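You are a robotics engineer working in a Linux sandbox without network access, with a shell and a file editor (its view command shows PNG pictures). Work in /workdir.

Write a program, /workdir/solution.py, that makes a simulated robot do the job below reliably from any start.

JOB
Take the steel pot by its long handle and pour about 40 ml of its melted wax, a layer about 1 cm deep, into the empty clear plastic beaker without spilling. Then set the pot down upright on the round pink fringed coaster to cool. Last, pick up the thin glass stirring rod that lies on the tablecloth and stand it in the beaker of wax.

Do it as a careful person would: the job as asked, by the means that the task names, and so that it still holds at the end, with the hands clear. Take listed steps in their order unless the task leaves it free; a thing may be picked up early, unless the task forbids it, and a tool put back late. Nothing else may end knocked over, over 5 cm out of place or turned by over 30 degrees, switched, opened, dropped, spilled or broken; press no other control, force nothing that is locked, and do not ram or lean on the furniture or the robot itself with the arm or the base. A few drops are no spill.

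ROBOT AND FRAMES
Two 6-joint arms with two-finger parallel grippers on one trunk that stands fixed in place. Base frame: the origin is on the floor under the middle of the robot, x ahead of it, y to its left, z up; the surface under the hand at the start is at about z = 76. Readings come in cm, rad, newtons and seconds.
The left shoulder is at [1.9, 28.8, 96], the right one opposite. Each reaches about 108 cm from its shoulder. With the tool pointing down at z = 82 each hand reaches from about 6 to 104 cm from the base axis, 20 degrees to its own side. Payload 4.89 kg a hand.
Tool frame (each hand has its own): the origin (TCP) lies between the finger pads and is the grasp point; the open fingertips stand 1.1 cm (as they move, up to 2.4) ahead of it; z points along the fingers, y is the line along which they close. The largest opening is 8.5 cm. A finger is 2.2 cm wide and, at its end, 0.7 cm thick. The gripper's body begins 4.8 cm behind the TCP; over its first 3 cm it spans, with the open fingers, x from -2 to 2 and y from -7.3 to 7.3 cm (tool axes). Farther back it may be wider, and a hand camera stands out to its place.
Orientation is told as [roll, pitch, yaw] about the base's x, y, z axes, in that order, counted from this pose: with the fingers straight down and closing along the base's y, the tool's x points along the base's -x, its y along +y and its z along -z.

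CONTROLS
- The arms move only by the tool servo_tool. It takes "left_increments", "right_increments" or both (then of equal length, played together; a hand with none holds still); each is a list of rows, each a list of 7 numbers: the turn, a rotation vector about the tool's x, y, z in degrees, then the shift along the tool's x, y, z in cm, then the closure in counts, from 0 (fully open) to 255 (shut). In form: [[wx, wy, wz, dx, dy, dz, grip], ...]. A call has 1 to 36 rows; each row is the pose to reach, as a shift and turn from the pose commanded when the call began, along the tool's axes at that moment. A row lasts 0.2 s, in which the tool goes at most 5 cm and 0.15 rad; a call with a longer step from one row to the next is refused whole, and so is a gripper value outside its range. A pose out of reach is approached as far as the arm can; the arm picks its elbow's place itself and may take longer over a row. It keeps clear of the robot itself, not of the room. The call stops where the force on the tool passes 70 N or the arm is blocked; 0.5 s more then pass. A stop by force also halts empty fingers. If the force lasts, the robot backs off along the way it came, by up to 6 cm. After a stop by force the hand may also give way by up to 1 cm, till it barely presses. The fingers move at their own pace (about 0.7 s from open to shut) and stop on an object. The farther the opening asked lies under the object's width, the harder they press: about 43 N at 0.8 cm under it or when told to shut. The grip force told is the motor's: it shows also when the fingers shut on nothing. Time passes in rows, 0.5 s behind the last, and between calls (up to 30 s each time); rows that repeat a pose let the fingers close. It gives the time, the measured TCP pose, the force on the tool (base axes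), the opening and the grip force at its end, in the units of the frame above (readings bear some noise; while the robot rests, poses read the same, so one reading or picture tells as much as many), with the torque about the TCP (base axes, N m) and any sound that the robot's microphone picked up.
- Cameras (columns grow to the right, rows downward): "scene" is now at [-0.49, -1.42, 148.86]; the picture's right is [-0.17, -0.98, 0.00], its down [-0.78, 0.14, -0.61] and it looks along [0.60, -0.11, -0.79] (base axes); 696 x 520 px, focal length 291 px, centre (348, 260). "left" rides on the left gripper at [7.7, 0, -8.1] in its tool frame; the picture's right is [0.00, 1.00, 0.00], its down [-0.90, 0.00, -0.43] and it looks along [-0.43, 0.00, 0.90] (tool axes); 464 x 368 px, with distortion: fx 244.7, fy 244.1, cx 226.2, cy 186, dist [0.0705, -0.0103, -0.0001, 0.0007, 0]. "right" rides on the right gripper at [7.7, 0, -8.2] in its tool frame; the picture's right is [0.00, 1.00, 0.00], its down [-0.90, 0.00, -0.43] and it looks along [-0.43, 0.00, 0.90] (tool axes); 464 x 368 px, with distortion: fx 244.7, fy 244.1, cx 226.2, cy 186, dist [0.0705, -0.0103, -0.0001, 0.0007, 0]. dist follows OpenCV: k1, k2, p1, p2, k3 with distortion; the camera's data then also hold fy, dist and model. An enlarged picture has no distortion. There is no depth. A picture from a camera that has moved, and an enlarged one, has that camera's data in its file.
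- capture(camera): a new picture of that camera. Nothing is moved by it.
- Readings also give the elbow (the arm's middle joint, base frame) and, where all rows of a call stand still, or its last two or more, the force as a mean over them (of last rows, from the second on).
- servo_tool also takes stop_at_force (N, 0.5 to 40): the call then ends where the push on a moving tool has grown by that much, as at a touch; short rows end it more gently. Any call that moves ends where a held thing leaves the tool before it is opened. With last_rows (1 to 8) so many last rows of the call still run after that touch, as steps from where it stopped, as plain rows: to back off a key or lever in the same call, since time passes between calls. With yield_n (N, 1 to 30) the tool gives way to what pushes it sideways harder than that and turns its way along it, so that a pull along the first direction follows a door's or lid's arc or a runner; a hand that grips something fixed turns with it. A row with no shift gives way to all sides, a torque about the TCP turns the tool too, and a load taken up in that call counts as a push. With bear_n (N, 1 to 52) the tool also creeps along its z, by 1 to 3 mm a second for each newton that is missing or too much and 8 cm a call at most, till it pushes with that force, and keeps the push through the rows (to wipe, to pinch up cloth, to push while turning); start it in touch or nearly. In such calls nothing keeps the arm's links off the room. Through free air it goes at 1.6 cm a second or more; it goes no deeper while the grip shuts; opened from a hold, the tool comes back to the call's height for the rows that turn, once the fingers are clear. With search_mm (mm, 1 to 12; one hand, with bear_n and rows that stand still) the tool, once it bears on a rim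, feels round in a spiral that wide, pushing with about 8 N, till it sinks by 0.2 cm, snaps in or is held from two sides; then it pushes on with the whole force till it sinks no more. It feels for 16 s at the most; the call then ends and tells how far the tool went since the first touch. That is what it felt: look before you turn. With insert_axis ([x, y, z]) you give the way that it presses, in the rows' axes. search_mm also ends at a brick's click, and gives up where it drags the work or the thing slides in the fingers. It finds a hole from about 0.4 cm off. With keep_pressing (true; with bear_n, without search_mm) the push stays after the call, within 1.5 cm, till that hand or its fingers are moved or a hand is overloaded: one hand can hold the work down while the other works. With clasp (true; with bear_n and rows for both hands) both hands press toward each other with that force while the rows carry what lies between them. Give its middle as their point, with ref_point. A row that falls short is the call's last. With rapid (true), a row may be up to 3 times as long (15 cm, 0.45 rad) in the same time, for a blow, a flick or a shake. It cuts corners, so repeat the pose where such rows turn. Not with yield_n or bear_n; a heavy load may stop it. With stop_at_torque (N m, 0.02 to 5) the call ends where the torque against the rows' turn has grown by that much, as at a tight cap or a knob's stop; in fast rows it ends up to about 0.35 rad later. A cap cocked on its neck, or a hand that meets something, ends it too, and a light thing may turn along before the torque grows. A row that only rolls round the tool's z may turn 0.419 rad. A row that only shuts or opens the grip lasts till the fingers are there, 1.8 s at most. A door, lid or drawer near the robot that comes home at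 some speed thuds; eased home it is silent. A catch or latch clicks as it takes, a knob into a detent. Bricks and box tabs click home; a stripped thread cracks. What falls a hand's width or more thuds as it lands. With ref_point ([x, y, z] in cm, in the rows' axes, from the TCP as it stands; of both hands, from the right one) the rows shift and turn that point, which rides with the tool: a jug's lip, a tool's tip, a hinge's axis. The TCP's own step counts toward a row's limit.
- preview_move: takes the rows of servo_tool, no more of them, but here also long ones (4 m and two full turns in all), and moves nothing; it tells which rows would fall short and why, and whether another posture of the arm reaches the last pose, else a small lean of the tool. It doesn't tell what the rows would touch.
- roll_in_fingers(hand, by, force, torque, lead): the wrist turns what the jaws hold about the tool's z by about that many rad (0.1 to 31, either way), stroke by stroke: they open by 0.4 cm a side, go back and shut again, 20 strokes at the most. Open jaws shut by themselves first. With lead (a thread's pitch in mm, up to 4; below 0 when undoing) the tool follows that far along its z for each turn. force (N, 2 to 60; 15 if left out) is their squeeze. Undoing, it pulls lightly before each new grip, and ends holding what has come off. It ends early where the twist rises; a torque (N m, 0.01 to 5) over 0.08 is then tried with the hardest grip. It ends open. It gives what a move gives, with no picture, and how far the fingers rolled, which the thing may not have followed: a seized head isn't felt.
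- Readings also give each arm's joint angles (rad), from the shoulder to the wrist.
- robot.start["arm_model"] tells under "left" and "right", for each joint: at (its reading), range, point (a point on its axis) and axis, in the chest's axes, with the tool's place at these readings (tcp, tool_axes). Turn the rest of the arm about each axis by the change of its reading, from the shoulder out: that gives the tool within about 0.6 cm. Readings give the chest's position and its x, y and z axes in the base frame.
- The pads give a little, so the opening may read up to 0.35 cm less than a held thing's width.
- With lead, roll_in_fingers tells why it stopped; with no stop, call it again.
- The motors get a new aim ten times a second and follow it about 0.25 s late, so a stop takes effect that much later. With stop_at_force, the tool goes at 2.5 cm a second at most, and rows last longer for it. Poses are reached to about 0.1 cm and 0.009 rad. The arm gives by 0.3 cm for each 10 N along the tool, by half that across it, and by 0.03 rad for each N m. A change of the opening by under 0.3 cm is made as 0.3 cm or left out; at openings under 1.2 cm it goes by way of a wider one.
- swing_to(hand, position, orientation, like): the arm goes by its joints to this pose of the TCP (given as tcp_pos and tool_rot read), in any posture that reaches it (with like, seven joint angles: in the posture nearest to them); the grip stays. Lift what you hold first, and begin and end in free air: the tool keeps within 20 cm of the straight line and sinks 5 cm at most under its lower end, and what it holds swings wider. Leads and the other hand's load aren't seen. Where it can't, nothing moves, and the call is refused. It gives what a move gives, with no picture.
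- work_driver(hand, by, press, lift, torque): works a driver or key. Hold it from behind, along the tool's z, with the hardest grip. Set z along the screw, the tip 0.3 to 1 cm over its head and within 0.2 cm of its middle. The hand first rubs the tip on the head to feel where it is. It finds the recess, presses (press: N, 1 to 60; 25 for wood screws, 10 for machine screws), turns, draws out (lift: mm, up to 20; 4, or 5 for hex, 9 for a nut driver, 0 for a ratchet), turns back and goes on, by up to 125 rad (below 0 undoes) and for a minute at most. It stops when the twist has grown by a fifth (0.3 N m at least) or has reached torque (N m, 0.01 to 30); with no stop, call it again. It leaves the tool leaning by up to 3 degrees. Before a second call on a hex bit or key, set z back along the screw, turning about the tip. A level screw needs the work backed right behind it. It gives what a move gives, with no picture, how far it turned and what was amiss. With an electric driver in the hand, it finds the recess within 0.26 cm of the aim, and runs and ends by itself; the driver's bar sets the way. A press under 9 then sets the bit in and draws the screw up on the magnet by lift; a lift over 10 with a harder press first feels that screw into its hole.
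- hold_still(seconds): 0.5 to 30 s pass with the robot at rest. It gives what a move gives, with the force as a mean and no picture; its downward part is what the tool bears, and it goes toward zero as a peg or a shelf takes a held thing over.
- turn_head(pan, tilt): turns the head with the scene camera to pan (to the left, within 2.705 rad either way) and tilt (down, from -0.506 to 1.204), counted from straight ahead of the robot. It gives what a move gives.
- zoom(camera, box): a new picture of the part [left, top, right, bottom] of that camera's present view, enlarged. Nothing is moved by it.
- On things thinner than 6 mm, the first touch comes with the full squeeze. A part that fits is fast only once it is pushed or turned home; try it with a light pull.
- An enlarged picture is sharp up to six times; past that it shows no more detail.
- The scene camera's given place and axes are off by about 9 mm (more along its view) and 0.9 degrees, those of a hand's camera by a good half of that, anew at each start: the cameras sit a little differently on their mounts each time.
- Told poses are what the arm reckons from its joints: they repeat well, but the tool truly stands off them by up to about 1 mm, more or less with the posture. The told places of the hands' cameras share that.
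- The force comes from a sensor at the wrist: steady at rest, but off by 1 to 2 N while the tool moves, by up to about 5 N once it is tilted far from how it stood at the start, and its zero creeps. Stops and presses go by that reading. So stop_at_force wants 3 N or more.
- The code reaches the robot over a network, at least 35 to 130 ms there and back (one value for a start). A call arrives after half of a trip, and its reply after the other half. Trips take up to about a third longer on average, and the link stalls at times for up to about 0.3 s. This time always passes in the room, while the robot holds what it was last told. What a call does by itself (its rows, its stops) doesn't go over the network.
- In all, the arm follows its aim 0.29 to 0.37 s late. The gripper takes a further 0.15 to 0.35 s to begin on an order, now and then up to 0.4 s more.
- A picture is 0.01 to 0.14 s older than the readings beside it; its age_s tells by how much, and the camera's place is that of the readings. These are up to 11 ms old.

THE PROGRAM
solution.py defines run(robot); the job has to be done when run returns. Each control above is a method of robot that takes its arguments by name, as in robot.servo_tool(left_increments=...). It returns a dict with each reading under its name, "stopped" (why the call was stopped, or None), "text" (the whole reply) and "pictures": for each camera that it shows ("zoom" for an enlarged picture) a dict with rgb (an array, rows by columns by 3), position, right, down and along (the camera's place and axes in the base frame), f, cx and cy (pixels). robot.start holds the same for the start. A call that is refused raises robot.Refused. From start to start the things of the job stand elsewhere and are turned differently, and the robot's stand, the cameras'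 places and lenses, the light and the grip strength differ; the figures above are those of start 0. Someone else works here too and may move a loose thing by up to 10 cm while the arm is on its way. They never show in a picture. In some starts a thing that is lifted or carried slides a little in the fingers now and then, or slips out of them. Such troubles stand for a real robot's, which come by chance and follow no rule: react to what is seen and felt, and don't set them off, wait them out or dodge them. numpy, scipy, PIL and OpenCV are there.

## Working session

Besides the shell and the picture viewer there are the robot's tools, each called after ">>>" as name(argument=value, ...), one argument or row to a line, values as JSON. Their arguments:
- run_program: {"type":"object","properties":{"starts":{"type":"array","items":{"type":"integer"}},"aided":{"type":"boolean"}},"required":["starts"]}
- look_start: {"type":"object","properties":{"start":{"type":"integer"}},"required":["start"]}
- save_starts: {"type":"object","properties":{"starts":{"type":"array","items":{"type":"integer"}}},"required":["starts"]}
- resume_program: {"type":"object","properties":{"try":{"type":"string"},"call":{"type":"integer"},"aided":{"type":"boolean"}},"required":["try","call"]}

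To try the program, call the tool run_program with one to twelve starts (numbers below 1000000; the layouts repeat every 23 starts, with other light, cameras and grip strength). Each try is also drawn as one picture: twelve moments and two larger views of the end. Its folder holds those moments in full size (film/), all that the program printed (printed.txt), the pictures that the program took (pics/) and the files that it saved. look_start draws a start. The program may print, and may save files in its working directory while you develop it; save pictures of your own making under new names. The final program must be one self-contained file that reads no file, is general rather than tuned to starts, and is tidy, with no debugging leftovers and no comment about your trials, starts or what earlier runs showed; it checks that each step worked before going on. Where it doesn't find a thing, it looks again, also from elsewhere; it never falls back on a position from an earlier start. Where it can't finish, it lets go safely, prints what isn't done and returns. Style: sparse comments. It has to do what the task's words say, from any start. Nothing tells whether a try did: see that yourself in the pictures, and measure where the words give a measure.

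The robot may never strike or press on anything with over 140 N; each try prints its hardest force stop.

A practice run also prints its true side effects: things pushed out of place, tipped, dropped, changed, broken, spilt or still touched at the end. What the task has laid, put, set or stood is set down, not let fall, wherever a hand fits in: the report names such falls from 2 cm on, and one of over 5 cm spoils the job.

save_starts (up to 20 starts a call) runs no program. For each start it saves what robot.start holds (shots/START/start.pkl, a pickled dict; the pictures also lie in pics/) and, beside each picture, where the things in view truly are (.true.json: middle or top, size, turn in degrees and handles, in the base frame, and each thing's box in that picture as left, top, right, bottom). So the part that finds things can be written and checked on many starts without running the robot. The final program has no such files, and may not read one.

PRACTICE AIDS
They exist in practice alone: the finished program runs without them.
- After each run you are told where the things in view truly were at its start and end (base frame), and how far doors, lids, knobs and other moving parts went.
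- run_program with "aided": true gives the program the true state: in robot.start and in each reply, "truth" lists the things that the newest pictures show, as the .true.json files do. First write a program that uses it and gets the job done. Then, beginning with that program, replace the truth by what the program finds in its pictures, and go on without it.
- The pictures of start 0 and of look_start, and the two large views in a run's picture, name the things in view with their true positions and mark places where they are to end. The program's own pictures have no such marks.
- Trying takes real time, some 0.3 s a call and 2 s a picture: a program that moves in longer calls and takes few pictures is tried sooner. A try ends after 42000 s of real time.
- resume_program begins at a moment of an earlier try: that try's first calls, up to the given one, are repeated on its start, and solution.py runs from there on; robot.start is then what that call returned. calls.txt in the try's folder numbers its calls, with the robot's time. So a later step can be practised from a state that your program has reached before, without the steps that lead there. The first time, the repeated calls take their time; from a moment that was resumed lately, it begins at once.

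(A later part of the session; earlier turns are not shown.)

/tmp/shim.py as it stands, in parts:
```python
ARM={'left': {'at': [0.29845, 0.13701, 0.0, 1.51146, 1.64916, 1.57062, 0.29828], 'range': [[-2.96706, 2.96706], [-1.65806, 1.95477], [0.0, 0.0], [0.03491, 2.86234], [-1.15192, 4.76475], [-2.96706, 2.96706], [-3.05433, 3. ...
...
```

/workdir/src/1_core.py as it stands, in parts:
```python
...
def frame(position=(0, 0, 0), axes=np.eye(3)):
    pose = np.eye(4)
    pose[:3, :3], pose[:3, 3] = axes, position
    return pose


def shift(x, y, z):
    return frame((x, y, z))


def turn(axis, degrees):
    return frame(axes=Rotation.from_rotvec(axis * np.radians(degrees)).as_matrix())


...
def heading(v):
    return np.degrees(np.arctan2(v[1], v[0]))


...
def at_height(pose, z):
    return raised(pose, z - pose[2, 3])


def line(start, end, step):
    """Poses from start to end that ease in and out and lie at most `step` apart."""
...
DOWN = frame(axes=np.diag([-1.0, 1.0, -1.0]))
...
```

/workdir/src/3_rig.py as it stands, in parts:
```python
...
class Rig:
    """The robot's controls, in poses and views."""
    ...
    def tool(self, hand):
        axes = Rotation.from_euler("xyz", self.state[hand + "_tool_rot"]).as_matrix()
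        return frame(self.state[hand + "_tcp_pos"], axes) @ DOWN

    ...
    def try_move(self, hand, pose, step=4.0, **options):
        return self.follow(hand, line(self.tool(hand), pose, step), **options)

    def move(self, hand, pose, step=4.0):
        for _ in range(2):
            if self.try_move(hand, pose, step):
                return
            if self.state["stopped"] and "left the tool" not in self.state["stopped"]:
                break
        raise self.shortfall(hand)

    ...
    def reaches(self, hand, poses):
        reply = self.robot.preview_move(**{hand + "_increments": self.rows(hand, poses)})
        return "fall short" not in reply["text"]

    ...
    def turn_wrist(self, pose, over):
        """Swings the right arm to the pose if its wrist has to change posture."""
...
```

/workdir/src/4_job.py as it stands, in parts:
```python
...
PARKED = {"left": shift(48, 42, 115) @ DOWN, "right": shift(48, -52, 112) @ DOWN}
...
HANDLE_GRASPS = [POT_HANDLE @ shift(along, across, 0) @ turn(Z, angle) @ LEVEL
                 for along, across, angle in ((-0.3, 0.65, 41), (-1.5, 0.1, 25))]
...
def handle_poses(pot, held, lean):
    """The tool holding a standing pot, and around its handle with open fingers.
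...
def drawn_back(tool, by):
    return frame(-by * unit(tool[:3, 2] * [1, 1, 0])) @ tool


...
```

View /tmp/a.png

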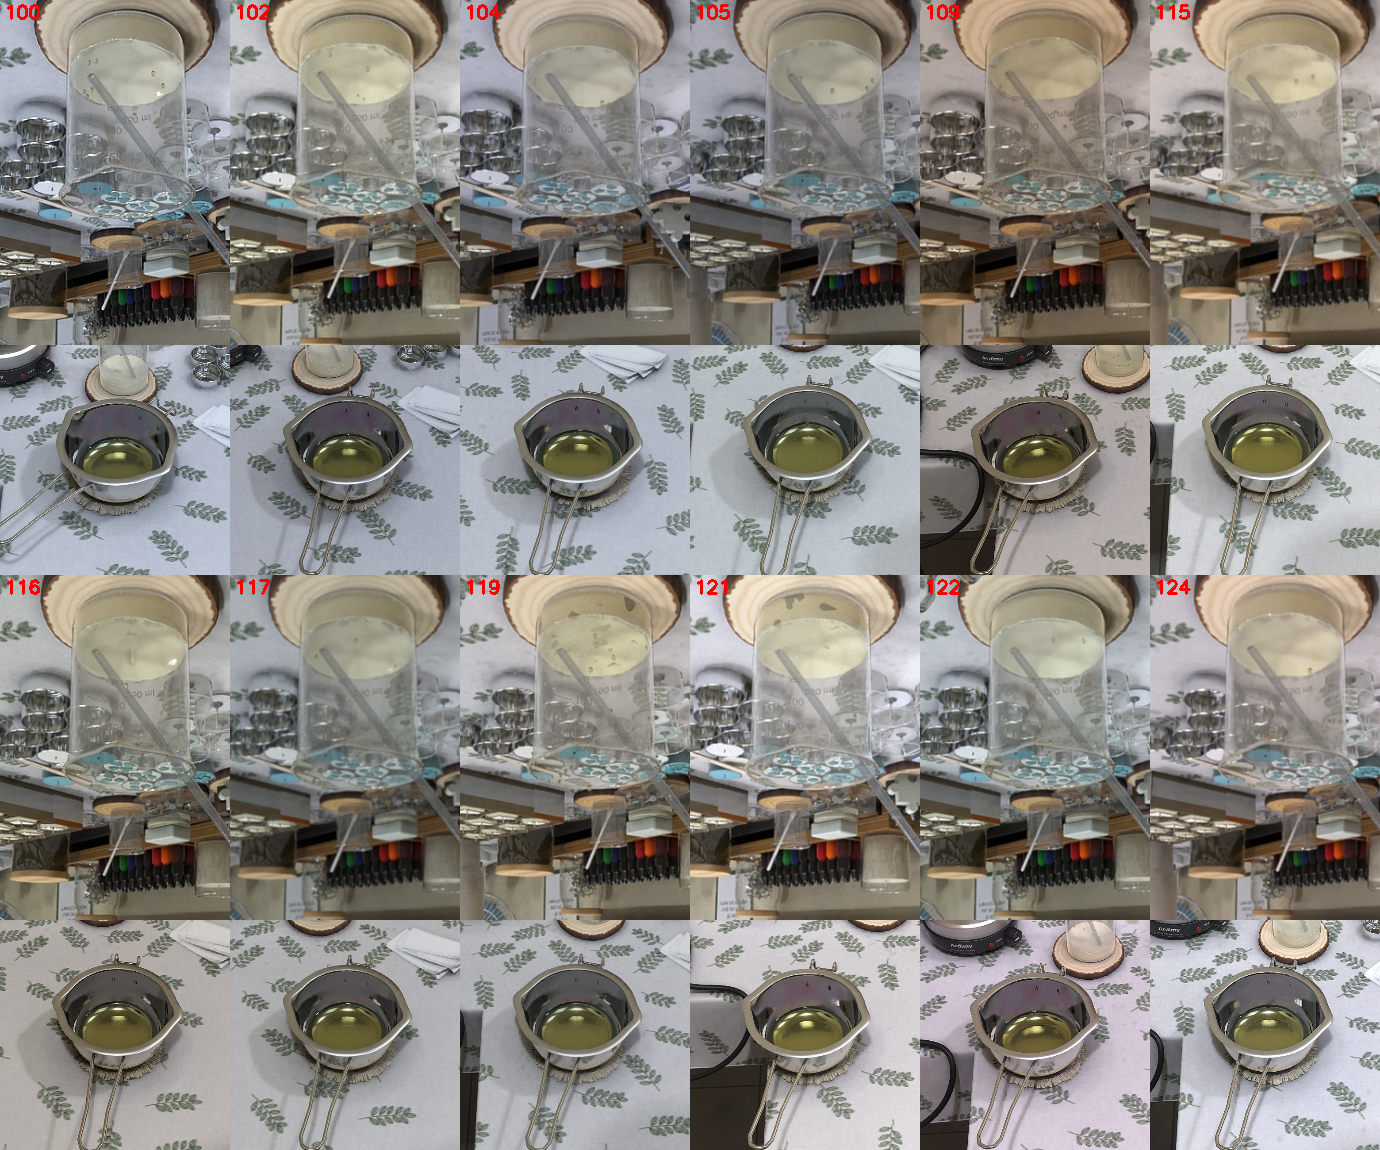

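>>> run_program(
  starts=[126,129,130,134,135,136,137,141,143,133,131,147],
)

```text
start 126: the program ran to its end; ended at 381 s after 380 calls; force stops 0; side effects: none; picture: runs/040_start126/film.png
truly, at the start (base frame, cm): melting pot middle [78.2, 17.4, 86.4], turned -109.0 degrees; plastic beaker middle [76.8, -0.5, 81.6], turned -132.0 degrees; fringed coaster middle [37.7, 1.8, 76.2], turned -6.0 degrees; glass stirring rod middle [43.0, -18.0, 76.2], turned -90.0 degrees; wax beaker top [76.8, -0.5, 77.5], turned -132.0 degrees; power strip switch middle [61.9, 31.2, 79.0], turned to 12.0 degrees (shut -12.0, open 12.0); paper tissue middle [68.1, -16.4, 76.7], its own corners [[68.5, -11.4, 76.6], [68.1, -11.4, 76.6], [68.1, -11.4, 76.7], [68.5, -11.5, 76.7]], 29% lying open; hot plate plug middle [70.0, 31.3, 79.0], turned -90.0 degrees; empty tealight tin middle [77.5, 35.6, 86.8], turned -93.0 degrees; paper tissue middle [67.4, -15.2, 76.5], its own corners [[68.8, -10.4, 76.2], [68.4, -10.4, 76.2], [68.4, -10.4, 76.3], [68.8, -10.5, 76.4]], 28% lying open; empty tealight tin middle [76.3, 35.2, 84.7], turned -74.0 degrees; empty tealight tin middle [80.1, 34.5, 87.2], turned -80.0 degrees; power strip middle [66.3, 31.3, 77.4], turned -90.0 degrees; paper tissue middle [67.3, -13.7, 76.2], its own corners [[69.5, -9.2, 76.0], [69.1, -9.1, 76.1], [69.0, -9.1, 76.1], [69.4, -9.3, 76.2]], 29% lying open; hot plate cord middle [63.8, 25.7, 74.9]; wicked tealight tin middle [76.7, -23.1, 77.0], turned 4.0 degrees
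truly, at the end (base frame, cm): melting pot middle [33.1, 3.0, 79.6], turned -104.0 degrees; plastic beaker middle [76.8, -0.5, 81.6], turned -132.0 degrees; fringed coaster middle [37.7, 1.8, 76.2], turned -6.0 degrees; glass stirring rod middle [78.2, 0.5, 84.2], turned 145.0 degrees; wax beaker top [76.8, -0.5, 77.5], turned -132.0 degrees; empty tealight tin middle [74.9, 42.8, 87.0], turned -107.0 degrees; empty tealight tin middle [77.5, 35.6, 86.8], turned -93.0 degrees; empty tealight tin middle [78.6, 40.2, 86.0], turned 172.0 degrees; hot plate plug middle [70.0, 31.3, 79.0], turned -90.0 degrees; empty tealight tin middle [80.1, 34.5, 87.2], turned -80.0 degrees; power strip middle [66.3, 31.3, 77.4], turned -90.0 degrees; empty tealight tin middle [82.1, 41.7, 87.3], turned -89.0 degrees; empty tealight tin middle [80.9, 43.1, 85.9], turned -103.0 degrees; empty tealight tin middle [82.9, 36.5, 87.8], turned -76.0 degrees
truly, parts that move: power strip switch turns from -12 (shut) to 12 (open) degrees: 12 at the start, 12 to 12 on the way, 12 at the end; heat dial turns from 0 (shut) to 180 (open) degrees: 0 at the start, 0 to 0 on the way, 0 at the end
The beaker holds about 41 ml of wax, 1.2 cm deep.

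start 129: the program ran to its end; ended at 329 s after 249 calls; force stops 0; side effects: none; picture: runs/040_start129/film.png
truly, at the start (base frame, cm): melting pot middle [83.2, 22.4, 86.4], turned -109.0 degrees; plastic beaker middle [81.8, 4.5, 81.6], turned -132.0 degrees; fringed coaster middle [63.6, 2.5, 76.2], turned 68.0 degrees; glass stirring rod middle [48.0, -13.0, 76.2], turned -90.0 degrees; wax beaker top [81.8, 4.5, 77.5], turned -132.0 degrees; power strip switch middle [66.9, 36.2, 79.0], turned to 12.0 degrees (shut -12.0, open 12.0)
truly, at the end (base frame, cm): melting pot middle [59.4, 4.8, 79.6], turned -114.0 degrees; plastic beaker middle [81.8, 4.5, 81.6], turned -132.0 degrees; fringed coaster middle [63.6, 2.5, 76.2], turned 68.0 degrees; glass stirring rod middle [83.0, 5.7, 84.2], turned -71.0 degrees; wax beaker top [81.8, 4.5, 77.5], turned -132.0 degrees; power strip switch middle [66.9, 36.2, 79.0], turned to 12.0 degrees (shut -12.0, open 12.0); empty tealight tin middle [79.9, 47.8, 87.0], turned -107.0 degrees; empty tealight tin middle [80.0, 44.6, 85.5], turned -90.0 degrees; power strip middle [71.3, 36.3, 77.4], turned -90.0 degrees; empty tealight tin middle [82.5, 40.6, 86.8], turned -93.0 degrees; hot plate plug middle [75.0, 36.3, 79.0], turned -90.0 degrees
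truly, parts that move: power strip switch turns from -12 (shut) to 12 (open) degrees: 12 at the start, 12 to 12 on the way, 12 at the end; heat dial turns from 0 (shut) to 180 (open) degrees: 0 at the start, 0 to 0 on the way, 0 at the end
The beaker holds about 40 ml of wax, 1.2 cm deep.

start 130: the program ran to its end; ended at 315 s after 253 calls; force stops 0; side effects: none; picture: runs/040_start130/film.png
truly, at the start (base frame, cm): melting pot middle [88.2, 17.4, 86.4], turned -109.0 degrees; plastic beaker middle [86.8, -0.5, 81.6], turned -132.0 degrees; fringed coaster middle [59.7, 1.7, 76.2], turned 37.0 degrees; glass stirring rod middle [53.0, -18.0, 76.2], turned -90.0 degrees; wax beaker top [86.8, -0.5, 77.5], turned -132.0 degrees
truly, at the end (base frame, cm): melting pot middle [55.1, 3.3, 79.6], turned -105.0 degrees; plastic beaker middle [86.8, -0.5, 81.6], turned -132.0 degrees; fringed coaster middle [59.7, 1.7, 76.2], turned 37.0 degrees; glass stirring rod middle [88.2, 0.5, 84.2], turned 145.0 degrees; wax beaker top [86.8, -0.5, 77.5], turned -132.0 degrees; power strip switch middle [71.9, 31.2, 79.0], turned to 12.0 degrees (shut -12.0, open 12.0)
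truly, parts that move: power strip switch turns from -12 (shut) to 12 (open) degrees: 12 at the start, 12 to 12 on the way, 12 at the end; heat dial turns from 0 (shut) to 180 (open) degrees: 0 at the start, 0 to 0 on the way, 0 at the end
The beaker holds about 40 ml of wax, 1.2 cm deep.
Trouble: the rod slipped out of the fingers.

start 134: the program ran to its end; ended at 358 s after 297 calls; force stops 0; side effects: none; picture: runs/040_start134/film.png
truly, at the start (base frame, cm): melting pot middle [83.2, 12.4, 86.4], turned -109.0 degrees; plastic beaker middle [81.8, -5.5, 81.6], turned -132.0 degrees; fringed coaster middle [48.0, -11.3, 76.2], turned -75.0 degrees; glass stirring rod middle [48.0, -23.0, 76.2], turned -90.0 degrees; wax beaker top [81.8, -5.5, 77.5], turned -132.0 degrees
truly, at the end (base frame, cm): melting pot middle [44.0, -8.7, 79.6], turned -114.0 degrees; plastic beaker middle [81.8, -5.5, 81.6], turned -132.0 degrees; fringed coaster middle [48.0, -11.3, 76.2], turned -75.0 degrees; glass stirring rod middle [83.1, -4.4, 84.2], turned 145.0 degrees; wax beaker top [81.8, -5.5, 77.5], turned -132.0 degrees; empty tealight tin middle [79.9, 37.8, 87.0], turned -107.0 degrees; power strip switch middle [66.9, 26.2, 79.0], turned to 12.0 degrees (shut -12.0, open 12.0)
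truly, parts that move: power strip switch turns from -12 (shut) to 12 (open) degrees: 12 at the start, 12 to 12 on the way, 12 at the end; heat dial turns from 0 (shut) to 180 (open) degrees: 0 at the start, 0 to 0 on the way, 0 at the end
The beaker holds about 37 ml of wax, 1.1 cm deep.
Trouble: the rod slipped out of the fingers.

start 135: the program ran to its end; ended at 384 s after 298 calls; force stops 0; side effects: none; picture: runs/040_start135/film.png
truly, at the start (base frame, cm): melting pot middle [83.2, 17.4, 86.4], turned -109.0 degrees; plastic beaker middle [81.8, -0.5, 81.6], turned -132.0 degrees; fringed coaster middle [59.9, -4.3, 76.2], turned -131.0 degrees; glass stirring rod middle [48.0, -18.0, 76.2], turned -90.0 degrees; wax beaker top [81.8, -0.5, 77.5], turned -132.0 degrees; empty tealight tin middle [82.5, 35.6, 86.8], turned -93.0 degrees; empty tealight tin middle [79.9, 42.8, 87.0], turned -107.0 degrees; empty tealight tin middle [80.0, 39.6, 85.5], turned -90.0 degrees; empty tealight tin middle [81.3, 35.2, 84.7], turned -74.0 degrees; empty tealight tin middle [85.1, 34.5, 87.2], turned -80.0 degrees; power strip switch middle [66.9, 31.2, 79.0], turned to 12.0 degrees (shut -12.0, open 12.0); empty tealight tin middle [80.3, 37.2, 84.0], turned -91.0 degrees; hot plate plug middle [75.0, 31.3, 79.0], turned -90.0 degrees; empty tealight tin middle [83.6, 40.2, 86.0], turned 172.0 degrees; empty tealight tin middle [87.9, 36.5, 87.8], turned -76.0 degrees; empty tealight tin middle [81.8, 43.3, 85.7], turned -103.0 degrees
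truly, at the end (base frame, cm): melting pot middle [55.6, -3.1, 79.6], turned -103.0 degrees; plastic beaker middle [81.8, -0.5, 81.6], turned -132.0 degrees; fringed coaster middle [59.9, -4.3, 76.2], turned -131.0 degrees; glass stirring rod middle [83.1, 0.6, 84.2], turned -72.0 degrees; wax beaker top [81.8, -0.5, 77.5], turned -132.0 degrees; empty tealight tin middle [79.9, 42.8, 87.0], turned -107.0 degrees
truly, parts that move: power strip switch turns from -12 (shut) to 12 (open) degrees: 12 at the start, 12 to 12 on the way, 12 at the end; heat dial turns from 0 (shut) to 180 (open) degrees: 0 at the start, 0 to 0 on the way, 0 at the end
The beaker holds about 42 ml of wax, 1.3 cm deep.

start 136: the program ran to its end; ended at 362 s after 302 calls; force stops 0; side effects: none; picture: runs/040_start136/film.png
truly, at the start (base frame, cm): melting pot middle [78.2, 17.4, 86.4], turned -109.0 degrees; plastic beaker middle [76.8, -0.5, 81.6], turned -132.0 degrees; fringed coaster middle [54.5, -4.8, 76.2], turned -19.0 degrees; glass stirring rod middle [43.0, -18.0, 76.2], turned -90.0 degrees; wax beaker top [76.8, -0.5, 77.5], turned -132.0 degrees; paper tissue middle [67.4, -15.2, 76.5], its own corners [[68.8, -10.4, 76.2], [68.4, -10.4, 76.2], [68.4, -10.4, 76.3], [68.8, -10.5, 76.4]], 28% lying open; paper tissue middle [68.1, -16.4, 76.7], its own corners [[68.5, -11.4, 76.6], [68.1, -11.4, 76.6], [68.1, -11.4, 76.7], [68.5, -11.5, 76.7]], 29% lying open; power strip switch middle [61.9, 31.2, 79.0], turned to 12.0 degrees (shut -12.0, open 12.0); paper tissue middle [67.3, -13.7, 76.2], its own corners [[69.5, -9.2, 76.0], [69.1, -9.1, 76.1], [69.0, -9.1, 76.1], [69.4, -9.3, 76.2]], 29% lying open; empty tealight tin middle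 [77.5, 35.6, 86.8], turned -93.0 degrees; hot plate plug middle [70.0, 31.3, 79.0], turned -90.0 degrees; empty tealight tin middle [76.3, 35.2, 84.7], turned -74.0 degrees; empty tealight tin middle [80.1, 34.5, 87.2], turned -80.0 degrees; empty tealight tin middle [75.3, 37.2, 84.0], turned -91.0 degrees; power strip middle [66.3, 31.3, 77.4], turned -90.0 degrees; empty tealight tin middle [74.9, 42.8, 87.0], turned -107.0 degrees
truly, at the end (base frame, cm): melting pot middle [50.1, -3.3, 79.6], turned -104.0 degrees; plastic beaker middle [76.8, -0.5, 81.6], turned -132.0 degrees; fringed coaster middle [54.5, -4.8, 76.2], turned -19.0 degrees; glass stirring rod middle [78.0, 0.7, 84.2], turned 146.0 degrees; wax beaker top [76.8, -0.5, 77.5], turned -132.0 degrees; empty tealight tin middle [74.9, 42.8, 87.0], turned -107.0 degrees; power strip switch middle [61.9, 31.2, 79.0], turned to 12.0 degrees (shut -12.0, open 12.0); empty tealight tin middle [75.0, 39.6, 85.5], turned -90.0 degrees; empty tealight tin middle [77.5, 35.6, 86.8], turned -93.0 degrees; empty tealight tin middle [78.6, 40.2, 86.0], turned 172.0 degrees; hot plate plug middle [70.0, 31.3, 79.0], turned -90.0 degrees; empty tealight tin middle [80.1, 34.5, 87.2], turned -80.0 degrees; power strip middle [66.3, 31.3, 77.4], turned -90.0 degrees; empty tealight tin middle [82.1, 41.7, 87.3], turned -89.0 degrees; empty tealight tin middle [80.9, 43.1, 85.9], turned -103.0 degrees; empty tealight tin middle [82.9, 36.5, 87.8], turned -76.0 degrees
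truly, parts that move: power strip switch turns from -12 (shut) to 12 (open) degrees: 12 at the start, 12 to 12 on the way, 12 at the end; heat dial turns from 0 (shut) to 180 (open) degrees: 0 at the start, 0 to 0 on the way, 0 at the end
The beaker holds about 40 ml of wax, 1.2 cm deep.
Trouble: the rod slipped out of the fingers.
Trouble: the rod slipped out of the fingers.

start 137: the program ran to its end; ended at 80 s after 42 calls; force stops 0; side effects: none; picture: runs/040_start137/film.png
truly, at the start (base frame, cm): melting pot middle [83.2, 22.4, 86.4], turned -109.0 degrees; plastic beaker middle [81.8, 4.5, 81.6], turned -132.0 degrees; fringed coaster middle [64.0, 13.3, 76.2], turned -67.0 degrees; glass stirring rod middle [48.0, -13.0, 76.2], turned -90.0 degrees; wax beaker top [81.8, 4.5, 77.5], turned -132.0 degrees; power strip switch middle [66.9, 36.3, 79.0], turned to 12.0 degrees (shut -12.0, open 12.0); empty tealight tin middle [79.9, 47.8, 87.0], turned -107.0 degrees; empty tealight tin middle [82.5, 40.6, 86.8], turned -93.0 degrees; empty tealight tin middle [80.0, 44.6, 85.5], turned -90.0 degrees; empty tealight tin middle [81.3, 40.2, 84.7], turned -74.0 degrees; hot plate plug middle [75.0, 36.3, 79.0], turned -90.0 degrees; empty tealight tin middle [80.3, 42.2, 84.0], turned -91.0 degrees; power strip middle [71.3, 36.3, 77.4], turned -90.0 degrees; empty tealight tin middle [85.1, 39.5, 87.2], turned -80.0 degrees; paper tissue middle [72.4, -10.2, 76.5], its own corners [[73.8, -5.4, 76.2], [73.4, -5.3, 76.2], [73.4, -5.4, 76.3], [73.8, -5.5, 76.4]], 28% lying open; paper tissue middle [73.1, -11.3, 76.7], its own corners [[73.5, -6.4, 76.6], [73.1, -6.4, 76.6], [73.1, -6.4, 76.7], [73.5, -6.4, 76.7]], 29%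 lying open
truly, at the end (base frame, cm): melting pot middle [83.2, 22.4, 86.4], turned -109.0 degrees; plastic beaker middle [81.8, 4.5, 81.6], turned -132.0 degrees; fringed coaster middle [64.0, 13.3, 76.2], turned -67.0 degrees; glass stirring rod middle [48.0, -13.0, 76.2], turned -90.0 degrees; wax beaker top [81.8, 4.5, 77.5], turned -132.0 degrees; power strip switch middle [66.9, 36.3, 79.0], turned to 12.0 degrees (shut -12.0, open 12.0); empty tealight tin middle [79.9, 47.8, 87.0], turned -107.0 degrees; power strip middle [71.3, 36.3, 77.4], turned -90.0 degrees; empty tealight tin middle [82.5, 40.6, 86.8], turned -93.0 degrees; hot plate plug middle [75.0, 36.3, 79.0], turned -90.0 degrees
truly, parts that move: power strip switch turns from -12 (shut) to 12 (open) degrees: 12 at the start, 12 to 12 on the way, 12 at the end; heat dial turns from 0 (shut) to 180 (open) degrees: 0 at the start, 0 to 0 on the way, 0 at the end
Not done: pour the wax, set the pot on the coaster, stand the rod in the beaker, see that the pot is still on the coaster. Stopped because it found no way there; nothing moved.

start 141: the program ran to its end; ended at 346 s after 289 calls; force stops 0; side effects: none; picture: runs/040_start141/film.png
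truly, at the start (base frame, cm): melting pot middle [78.2, 22.4, 86.4], turned -109.0 degrees; plastic beaker middle [76.8, 4.5, 81.6], turned -132.0 degrees; fringed coaster middle [42.8, 15.2, 76.2], turned -174.0 degrees; glass stirring rod middle [43.0, -13.0, 76.2], turned -90.0 degrees; wax beaker top [76.8, 4.5, 77.5], turned -132.0 degrees; paper tissue middle [67.4, -10.2, 76.5], its own corners [[68.8, -5.4, 76.2], [68.4, -5.3, 76.2], [68.4, -5.4, 76.3], [68.8, -5.5, 76.4]], 28% lying open; paper tissue middle [68.1, -11.3, 76.7], its own corners [[68.5, -6.4, 76.6], [68.1, -6.4, 76.6], [68.1, -6.4, 76.7], [68.5, -6.4, 76.7]], 29% lying open; paper tissue middle [67.3, -8.7, 76.2], its own corners [[69.5, -4.2, 76.0], [69.1, -4.1, 76.1], [69.0, -4.1, 76.1], [69.4, -4.3, 76.2]], 29% lying open; power strip switch middle [61.9, 36.3, 79.0], turned to 12.0 degrees (shut -12.0, open 12.0); wicked tealight tin middle [76.7, -18.1, 77.0], turned 4.0 degrees; empty tealight tin middle [77.5, 40.6, 86.8], turned -93.0 degrees; hot plate plug middle [70.0, 36.3, 79.0], turned -90.0 degrees; empty tealight tin middle [76.3, 40.2, 84.7], turned -74.0 degrees
truly, at the end (base frame, cm): melting pot middle [38.3, 15.7, 79.6], turned -94.0 degrees; plastic beaker middle [76.8, 4.5, 81.6], turned -132.0 degrees; fringed coaster middle [42.8, 15.2, 76.2], turned -174.0 degrees; glass stirring rod middle [77.9, 5.9, 84.2], turned 147.0 degrees; wax beaker top [76.8, 4.5, 77.5], turned -132.0 degrees; power strip switch middle [61.9, 36.3, 79.0], turned to 12.0 degrees (shut -12.0, open 12.0); empty tealight tin middle [74.9, 47.8, 87.0], turned -107.0 degrees; empty tealight tin middle [75.0, 44.6, 85.5], turned -90.0 degrees; empty tealight tin middle [77.5, 40.6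, 86.8], turned -93.0 degrees; hot plate plug middle [70.0, 36.3, 79.0], turned -90.0 degrees; power strip middle [66.3, 36.3, 77.4], turned -90.0 degrees; empty tealight tin middle [80.1, 39.5, 87.2], turned -80.0 degrees; empty tealight tin middle [78.6, 45.2, 86.0], turned 172.0 degrees; empty tealight tin middle [82.9, 41.6, 87.8], turned -76.0 degrees; empty tealight tin middle [82.1, 46.7, 87.3], turned -89.0 degrees; empty tealight tin middle [80.9, 48.2, 85.9], turned -103.0 degrees
truly, parts that move: power strip switch turns from -12 (shut) to 12 (open) degrees: 12 at the start, 12 to 12 on the way, 12 at the end; heat dial turns from 0 (shut) to 180 (open) degrees: 0 at the start, 0 to 0 on the way, 0 at the end
The beaker holds about 37 ml of wax, 1.1 cm deep.

start 143: the program ran to its end; ended at 324 s after 258 calls; force stops 0; side effects: none; picture: runs/040_start143/film.png
truly, at the start (base frame, cm): melting pot middle [83.2, 17.4, 86.4], turned -109.0 degrees; plastic beaker middle [81.8, -0.5, 81.6], turned -132.0 degrees; fringed coaster middle [53.6, -10.4, 76.2], turned -6.0 degrees; glass stirring rod middle [48.0, -18.0, 76.2], turned -90.0 degrees; wax beaker top [81.8, -0.5, 77.5], turned -132.0 degrees
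truly, at the end (base frame, cm): melting pot middle [49.1, -8.5, 79.6], turned -105.0 degrees; plastic beaker middle [81.8, -0.5, 81.6], turned -132.0 degrees; fringed coaster middle [53.6, -10.4, 76.2], turned -6.0 degrees; glass stirring rod middle [83.1, 0.6, 84.2], turned 146.0 degrees; wax beaker top [81.8, -0.5, 77.5], turned -132.0 degrees; power strip switch middle [66.9, 31.2, 79.0], turned to 12.0 degrees (shut -12.0, open 12.0); empty tealight tin middle [79.9, 42.8, 87.0], turned -107.0 degrees; empty tealight tin middle [80.0, 39.6, 85.5], turned -90.0 degrees
truly, parts that move: power strip switch turns from -12 (shut) to 12 (open) degrees: 12 at the start, 12 to 12 on the way, 12 at the end; heat dial turns from 0 (shut) to 180 (open) degrees: 0 at the start, 0 to 0 on the way, 0 at the end
The beaker holds about 38 ml of wax, 1.2 cm deep.
Trouble: the rod slipped out of the fingers.

start 133: the program ran to its end; ended at 299 s after 232 calls; force stops 0; side effects: none; picture: runs/040_start133/film.png
truly, at the start (base frame, cm): melting pot middle [83.2, 17.4, 86.4], turned -109.0 degrees; plastic beaker middle [81.8, -0.5, 81.6], turned -132.0 degrees; fringed coaster middle [53.2, 7.2, 76.2], turned 149.0 degrees; glass stirring rod middle [48.0, -18.0, 76.2], turned -90.0 degrees; wax beaker top [81.8, -0.5, 77.5], turned -132.0 degrees; power strip switch middle [66.9, 31.2, 79.0], turned to 12.0 degrees (shut -12.0, open 12.0); empty tealight tin middle [82.5, 35.6, 86.8], turned -93.0 degrees; hot plate plug middle [75.0, 31.3, 79.0], turned -90.0 degrees; empty tealight tin middle [81.3, 35.2, 84.7], turned -74.0 degrees; empty tealight tin middle [85.1, 34.5, 87.2], turned -80.0 degrees; power strip middle [71.3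, 31.3, 77.4], turned -90.0 degrees; empty tealight tin middle [80.3, 37.2, 84.0], turned -91.0 degrees; empty tealight tin middle [79.9, 42.8, 87.0], turned -107.0 degrees; paper tissue middle [72.4, -15.2, 76.5], its own corners [[73.8, -10.4, 76.2], [73.4, -10.4, 76.2], [73.4, -10.4, 76.3], [73.8, -10.5, 76.4]], 28% lying open; hot plate cord middle [68.8, 25.7, 74.9]; paper tissue middle [73.1, -16.4, 76.7], its own corners [[73.5, -11.4, 76.6], [73.1, -11.4, 76.6], [73.1, -11.4, 76.7], [73.5, -11.5, 76.7]], 29% lying open
truly, at the end (base frame, cm): melting pot middle [48.9, 8.3, 79.6], turned -103.0 degrees; plastic beaker middle [81.8, -0.5, 81.6], turned -132.0 degrees; fringed coaster middle [53.2, 7.2, 76.2], turned 149.0 degrees; glass stirring rod middle [83.1, 0.5, 84.2], turned -171.0 degrees; wax beaker top [81.8, -0.5, 77.5], turned -132.0 degrees; power strip switch middle [66.9, 31.2, 79.0], turned to 12.0 degrees (shut -12.0, open 12.0); empty tealight tin middle [79.9, 42.8, 87.0], turned -107.0 degrees; empty tealight tin middle [80.0, 39.6, 85.5], turned -90.0 degrees
truly, parts that move: power strip switch turns from -12 (shut) to 12 (open) degrees: 12 at the start, 12 to 12 on the way, 12 at the end; heat dial turns from 0 (shut) to 180 (open) degrees: 0 at the start, 0 to 0 on the way, 0 at the end
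The beaker holds about 40 ml of wax, 1.2 cm deep.

start 131: the program ran to its end; ended at 344 s after 280 calls; force stops 0; side effects: none; picture: runs/040_start131/film.png
truly, at the start (base frame, cm): melting pot middle [78.2, 17.4, 86.4], turned -109.0 degrees; plastic beaker middle [76.8, -0.5, 81.6], turned -132.0 degrees; fringed coaster middle [50.1, -6.5, 76.2], turned -4.0 degrees; glass stirring rod middle [43.0, -18.0, 76.2], turned -90.0 degrees; wax beaker top [76.8, -0.5, 77.5], turned -132.0 degrees; power strip switch middle [61.9, 31.2, 79.0], turned to 12.0 degrees (shut -12.0, open 12.0); empty tealight tin middle [77.5, 35.6, 86.8], turned -93.0 degrees; hot plate plug middle [70.0, 31.3, 79.0], turned -90.0 degrees; empty tealight tin middle [76.3, 35.2, 84.7], turned -74.0 degrees; empty tealight tin middle [74.9, 42.8, 87.0], turned -107.0 degrees; empty tealight tin middle [80.1, 34.5, 87.2], turned -80.0 degrees; empty tealight tin middle [75.0, 39.6, 85.5], turned -90.0 degrees; empty tealight tin middle [75.3, 37.2, 84.0], turned -91.0 degrees; power strip middle [66.3, 31.3, 77.4], turned -90.0 degrees; hot plate cord middle [63.8, 25.7, 74.9]; empty tealight tin middle [78.6, 40.2, 86.0], turned 172.0 degrees
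truly, at the end (base frame, cm): melting pot middle [45.7, -4.5, 79.6], turned -104.0 degrees; plastic beaker middle [76.8, -0.5, 81.6], turned -132.0 degrees; fringed coaster middle [50.1, -6.5, 76.2], turned -4.0 degrees; glass stirring rod middle [78.1, 0.6, 84.2], turned 145.0 degrees; wax beaker top [76.8, -0.5, 77.5], turned -132.0 degrees; empty tealight tin middle [74.9, 42.8, 87.0], turned -107.0 degrees; power strip switch middle [61.9, 31.2, 79.0], turned to 12.0 degrees (shut -12.0, open 12.0); empty tealight tin middle [75.0, 39.6, 85.5], turned -90.0 degrees; empty tealight tin middle [77.5, 35.6, 86.8], turned -93.0 degrees; empty tealight tin middle [78.6, 40.2, 86.0], turned 172.0 degrees; hot plate plug middle [70.0, 31.3, 79.0], turned -90.0 degrees; empty tealight tin middle [80.1, 34.5, 87.2], turned -80.0 degrees; power strip middle [66.3, 31.3, 77.4], turned -90.0 degrees; empty tealight tin middle [82.1, 41.7, 87.3], turned -89.0 degrees; empty tealight tin middle [80.9, 43.1, 85.9], turned -103.0 degrees; empty tealight tin middle [82.9, 36.5, 87.8], turned -76.0 degrees
truly, parts that move: power strip switch turns from -12 (shut) to 12 (open) degrees: 12 at the start, 12 to 12 on the way, 12 at the end; heat dial turns from 0 (shut) to 180 (open) degrees: 0 at the start, 0 to 0 on the way, 0 at the end
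The beaker holds about 42 ml of wax, 1.3 cm deep.

start 147: the program ran to its end; ended at 298 s after 249 calls; force stops 0; side effects: none; picture: runs/040_start147/film.png
truly, at the start (base frame, cm): melting pot middle [78.2, 12.4, 86.4], turned -109.0 degrees; plastic beaker middle [76.8, -5.5, 81.6], turned -132.0 degrees; fringed coaster middle [57.3, -1.4, 76.2], turned 87.0 degrees; glass stirring rod middle [43.0, -23.0, 76.2], turned -90.0 degrees; wax beaker top [76.8, -5.5, 77.5], turned -132.0 degrees
truly, at the end (base frame, cm): melting pot middle [52.9, 0.0, 79.6], turned -104.0 degrees; plastic beaker middle [76.8, -5.5, 81.6], turned -132.0 degrees; fringed coaster middle [57.3, -1.4, 76.2], turned 87.0 degrees; glass stirring rod middle [78.0, -4.3, 84.2], turned 145.0 degrees; wax beaker top [76.8, -5.5, 77.5], turned -132.0 degrees; empty tealight tin middle [74.9, 37.8, 87.0], turned -107.0 degrees; empty tealight tin middle [75.0, 34.6, 85.5], turned -90.0 degrees; power strip switch middle [61.9, 26.3, 79.0], turned to 12.0 degrees (shut -12.0, open 12.0); empty tealight tin middle [77.5, 30.6, 86.8], turned -93.0 degrees; empty tealight tin middle [78.6, 35.2, 86.0], turned 172.0 degrees; empty tealight tin middle [80.1, 29.5, 87.2], turned -80.0 degrees; empty tealight tin middle [80.9, 38.2, 85.9], turned -103.0 degrees; empty tealight tin middle [82.1, 36.7, 87.3], turned -89.0 degrees; hot plate plug middle [70.0, 26.3, 79.0], turned -90.0 degrees; power strip middle [66.3, 26.3, 77.4], turned -90.0 degrees
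truly, parts that move: power strip switch turns from -12 (shut) to 12 (open) degrees: 12 at the start, 12 to 12 on the way, 12 at the end; heat dial turns from 0 (shut) to 180 (open) degrees: 0 at the start, 0 to 0 on the way, 0 at the end
The beaker holds about 38 ml of wax, 1.2 cm deep.
```

```bash
cd /workdir; tail -12 runs/040_start137/calls.txt; cat runs/040_start137/printed.txt; cmp solution.py src/solution_v2.py.bak && echo same; grep -n "turn_wrist" src/*.py; sed -n '/def turn_wrist/,$p' src/3_rig.py; sed -n '/^class Unfinished/,/^def /p' src/1_core.py
```

```text
30 64.7 s zoom
31 64.8 s zoom
32 68.8 s servo_tool
33 68.9 s zoom
34 69.0 s zoom
35 72.0 s servo_tool
36 72.1 s zoom
37 72.2 s zoom
38 76.5 s servo_tool
39 76.7 s zoom
40 76.8 s zoom
41 80.4 s servo_tool
Not done: pour the wax, set the pot on the coaster, stand the rod in the beaker, see that the pot is still on the coaster. Stopped because it found no way there; nothing moved.
same
src/3_rig.py:133:    def turn_wrist(self, pose, over):
src/4_job.py:253:            rig.turn_wrist(frame([52, -34, height]) @ DOWN, over=False)
src/4_job.py:279:        rig.turn_wrist(at_height(drawn_back(before, 8), self.table + 27), over=True)
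    def turn_wrist(self, pose, over):
        """Swings the right arm to the pose if its wrist has to change posture."""
        like = np.array(self.state["right_joint angles"])
        if self.wrist_over() != over:
            like[4:] = np.array([like[1] + like[3], 0, 0]) + np.radians([-90, -90, -90] if over else [0, 90, 0])
            angles = Rotation.from_matrix((pose @ DOWN)[:3, :3]).as_euler("xyz")
            self.state = self.robot.swing_to(hand="right", position=pose[:3, 3].tolist(), orientation=angles.tolist(),
                                             like=like.tolist())


class Unfinished(Exception):
    pass


class Slipped(Unfinished):
    pass


class OutOfReach(Unfinished):
    pass


def unit(v):
```

View /workdir/runs/040_start137/film.png

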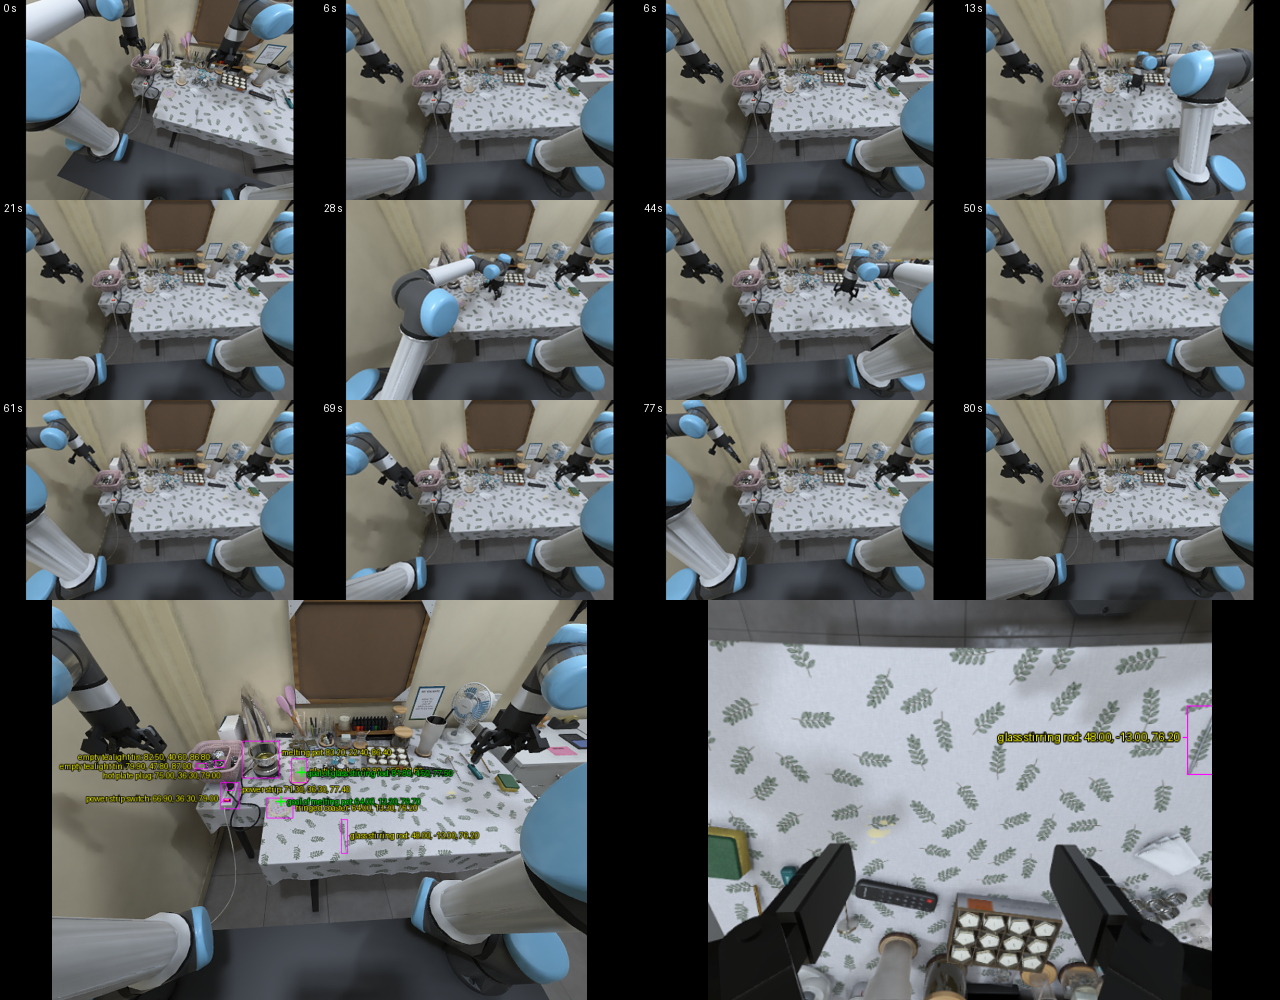

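```bash
cd /workdir && cat > /tmp/x.py <<'EOF'


def run(robot):
    st = dict(robot.hold_still(seconds=0.5)); st['pictures'] = {}
    for c in ('left','right','scene'): st['pictures'][c] = robot.capture(camera=c)['pictures'][c]
    st['arm_model'] = ARM
    class Proxy:
        def __getattr__(self, n): return getattr(robot, n)
    p = Proxy(); p.start = st
    rig = Rig(p); table = 76
    print('left', rig.tool('left')[:3,3].round(0), 'right q', rig.state['right_joint angles'])
    pot = frame([83.2,22.4,83.15]) @ turn(Z,-19) @ shift(5,0,0)
    before = drawn_back(handle_poses(pot, inv(HANDLE_GRASPS[0]), 0)[1], 9.5)
    far = at_height(drawn_back(before, 8), table + 27)
    print('far', far[:3,3].round(1), heading(far[:3,2]))
    def swing(pose, over):
        t = rig.state['time_s']
        try:
            rig.turn_wrist(pose, over); print('  ok', pose[:3,3].round(1), round(rig.state['time_s']-t,1), np.round(rig.state['right_joint angles'],2)); return True
        except robot.Refused as e:
            print('  REFUSED', pose[:3,3].round(1), e); return False
    def back():
        rig.try_move("right", frame([56, -18, 108], rig.tool("right")[:3, :3]))
        swing(frame([52, -34, 108]) @ DOWN, False); rig.move('right', PARKED['right'])
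    targets = [far, far, shift(0.5,0.5,0)@far, shift(-0.5,-0.5,0)@far, shift(0,0,4)@far, shift(0,-10,0)@far] + [frame(q, far[:3,:3]) for q in ([56,-18,108],[60,-25,108],[62,-35,110],[56,-5,106])]
    for pose in targets:
        print('to')
        if swing(pose, True):
            print('   reach', rig.reaches('right', line(rig.tool('right'), far, 8) + [before])); back()
EOF
cat src/1_core.py src/2_see.py src/3_rig.py src/4_job.py > solution.py; grep '^ARM=' /tmp/shim.py >> solution.py; cat /tmp/x.py >> solution.py; python3 -c "import solution"
```

```text
(no output)
```

>>> resume_program(
  try="040_start137",
  call=40,
)

```text
start 137: the program ran to its end; ended at 211 s after 54 calls; force stops 0; side effects: none; picture: runs/041_start137/film.png
truly, at the start (base frame, cm): melting pot middle [83.2, 22.4, 86.4], turned -109.0 degrees; plastic beaker middle [81.8, 4.5, 81.6], turned -132.0 degrees; fringed coaster middle [64.0, 13.3, 76.2], turned -67.0 degrees; glass stirring rod middle [48.0, -13.0, 76.2], turned -90.0 degrees; wax beaker top [81.8, 4.5, 77.5], turned -132.0 degrees; power strip switch middle [66.9, 36.3, 79.0], turned to 12.0 degrees (shut -12.0, open 12.0); empty tealight tin middle [79.9, 47.8, 87.0], turned -107.0 degrees; empty tealight tin middle [82.5, 40.6, 86.8], turned -93.0 degrees; empty tealight tin middle [80.0, 44.6, 85.5], turned -90.0 degrees; empty tealight tin middle [81.3, 40.2, 84.7], turned -74.0 degrees; hot plate plug middle [75.0, 36.3, 79.0], turned -90.0 degrees; empty tealight tin middle [80.3, 42.2, 84.0], turned -91.0 degrees; power strip middle [71.3, 36.3, 77.4], turned -90.0 degrees; empty tealight tin middle [85.1, 39.5, 87.2], turned -80.0 degrees; paper tissue middle [72.4, -10.2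, 76.5], its own corners [[73.8, -5.4, 76.2], [73.4, -5.3, 76.2], [73.4, -5.4, 76.3], [73.8, -5.5, 76.4]], 28% lying open; paper tissue middle [73.1, -11.3, 76.7], its own corners [[73.5, -6.4, 76.6], [73.1, -6.4, 76.6], [73.1, -6.4, 76.7], [73.5, -6.4, 76.7]], 29% lying open
truly, at the end (base frame, cm): melting pot middle [83.2, 22.4, 86.4], turned -109.0 degrees; plastic beaker middle [81.8, 4.5, 81.6], turned -132.0 degrees; fringed coaster middle [64.0, 13.3, 76.2], turned -67.0 degrees; glass stirring rod middle [48.0, -13.0, 76.2], turned -90.0 degrees; wax beaker top [81.8, 4.5, 77.5], turned -132.0 degrees; empty tealight tin middle [82.5, 40.6, 86.8], turned -93.0 degrees; empty tealight tin middle [79.9, 47.8, 87.0], turned -107.0 degrees; empty tealight tin middle [85.1, 39.5, 87.2], turned -80.0 degrees; empty tealight tin middle [80.0, 44.6, 85.5], turned -90.0 degrees; empty tealight tin middle [81.3, 40.2, 84.7], turned -74.0 degrees; empty tealight tin middle [87.9, 41.5, 87.8], turned -76.0 degrees; empty tealight tin middle [80.3, 42.2, 84.0], turned -91.0 degrees; empty tealight tin middle [83.6, 45.2, 86.0], turned 172.0 degrees; empty tealight tin middle [85.9, 42.0, 85.8], turned -88.0 degrees; empty tealight tin middle [81.8, 48.3, 85.7], turned -103.0 degrees; empty tealight tin middle [87.1, 46.7, 87.3], turned -89.0 degrees
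truly, parts that move: power strip switch turns from -12 (shut) to 12 (open) degrees: 12 at the start, 12 to 12 on the way, 12 at the end; heat dial turns from 0 (shut) to 180 (open) degrees: 0 at the start, 0 to 0 on the way, 0 at the end
left [ 71.  37. 115.] right q [-0.552, -0.194, 0.0, 1.803, 1.607, 1.569, -0.553]
far [ 59.9  18.9 103. ] 22.062448521627065
to
  ok [ 59.9  18.9 103. ] 5.2 [ 0.8   0.61  0.    1.4   0.38 -1.99 -1.51]
   reach True
  ok [ 52. -34. 108.] 4.1 [-0.12 -0.09  0.    1.82  1.73  1.57 -0.12]
to
  ok [ 59.9  18.9 103. ] 4.9 [ 0.8   0.61  0.    1.4   0.39 -1.98 -1.5 ]
   reach True
  ok [ 52. -34. 108.] 4.0 [-0.12 -0.09  0.    1.82  1.72  1.57 -0.12]
to
  ok [ 60.4  19.4 103. ] 4.9 [ 0.8   0.62  0.    1.38  0.37 -1.99 -1.5 ]
   reach True
  ok [ 52. -34. 108.] 4.0 [-0.12 -0.09  0.    1.82  1.72  1.57 -0.12]
to
  ok [ 59.4  18.4 103. ] 4.8 [ 0.8   0.59  0.    1.43  0.39 -1.99 -1.51]
   reach True
  ok [ 52. -34. 108.] 4.0 [-0.12 -0.09  0.    1.82  1.73  1.57 -0.12]
to
  ok [ 59.9  18.9 107. ] 4.8 [ 0.8   0.57  0.    1.35  0.3  -1.99 -1.51]
   reach True
  ok [ 52. -34. 108.] 4.1 [-0.12 -0.1   0.    1.82  1.73  1.57 -0.12]
to
  ok [ 59.9   8.9 103. ] 4.7 [ 0.67  0.43  0.    1.69  0.49 -1.85 -1.51]
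   reach True
  ok [ 52. -34. 108.] 4.0 [-0.12 -0.09  0.    1.82  1.73  1.57 -0.12]
to
  ok [ 56. -18. 108.] 4.1 [ 0.05 -0.13  0.    2.2   0.45 -1.24 -1.54]
   reach True
  ok [ 52. -34. 108.] 4.1 [-0.12 -0.09  0.    1.82  1.72  1.57 -0.12]
to
  ok [ 60. -25. 108.] 3.8 [-0.18 -0.09  0.    2.17  0.45 -1.01 -1.56]
   reach True
  ok [ 52. -34. 108.] 4.1 [-0.12 -0.09  0.    1.82  1.72  1.57 -0.12]
to
  ok [ 62. -35. 110.] 3.4 [-0.47 -0.09  0.    2.11  0.37 -0.71 -1.59]
   reach True
  ok [ 52. -34. 108.] 4.1 [-0.12 -0.09  0.    1.82  1.73  1.57 -0.12]
to
  ok [ 56.  -5. 106.] 4.4 [ 0.44  0.1   0.    2.04  0.52 -1.63 -1.52]
   reach True
  ok [ 52. -34. 108.] 4.1 [-0.12 -0.1   0.    1.82  1.73  1.57 -0.12]
```

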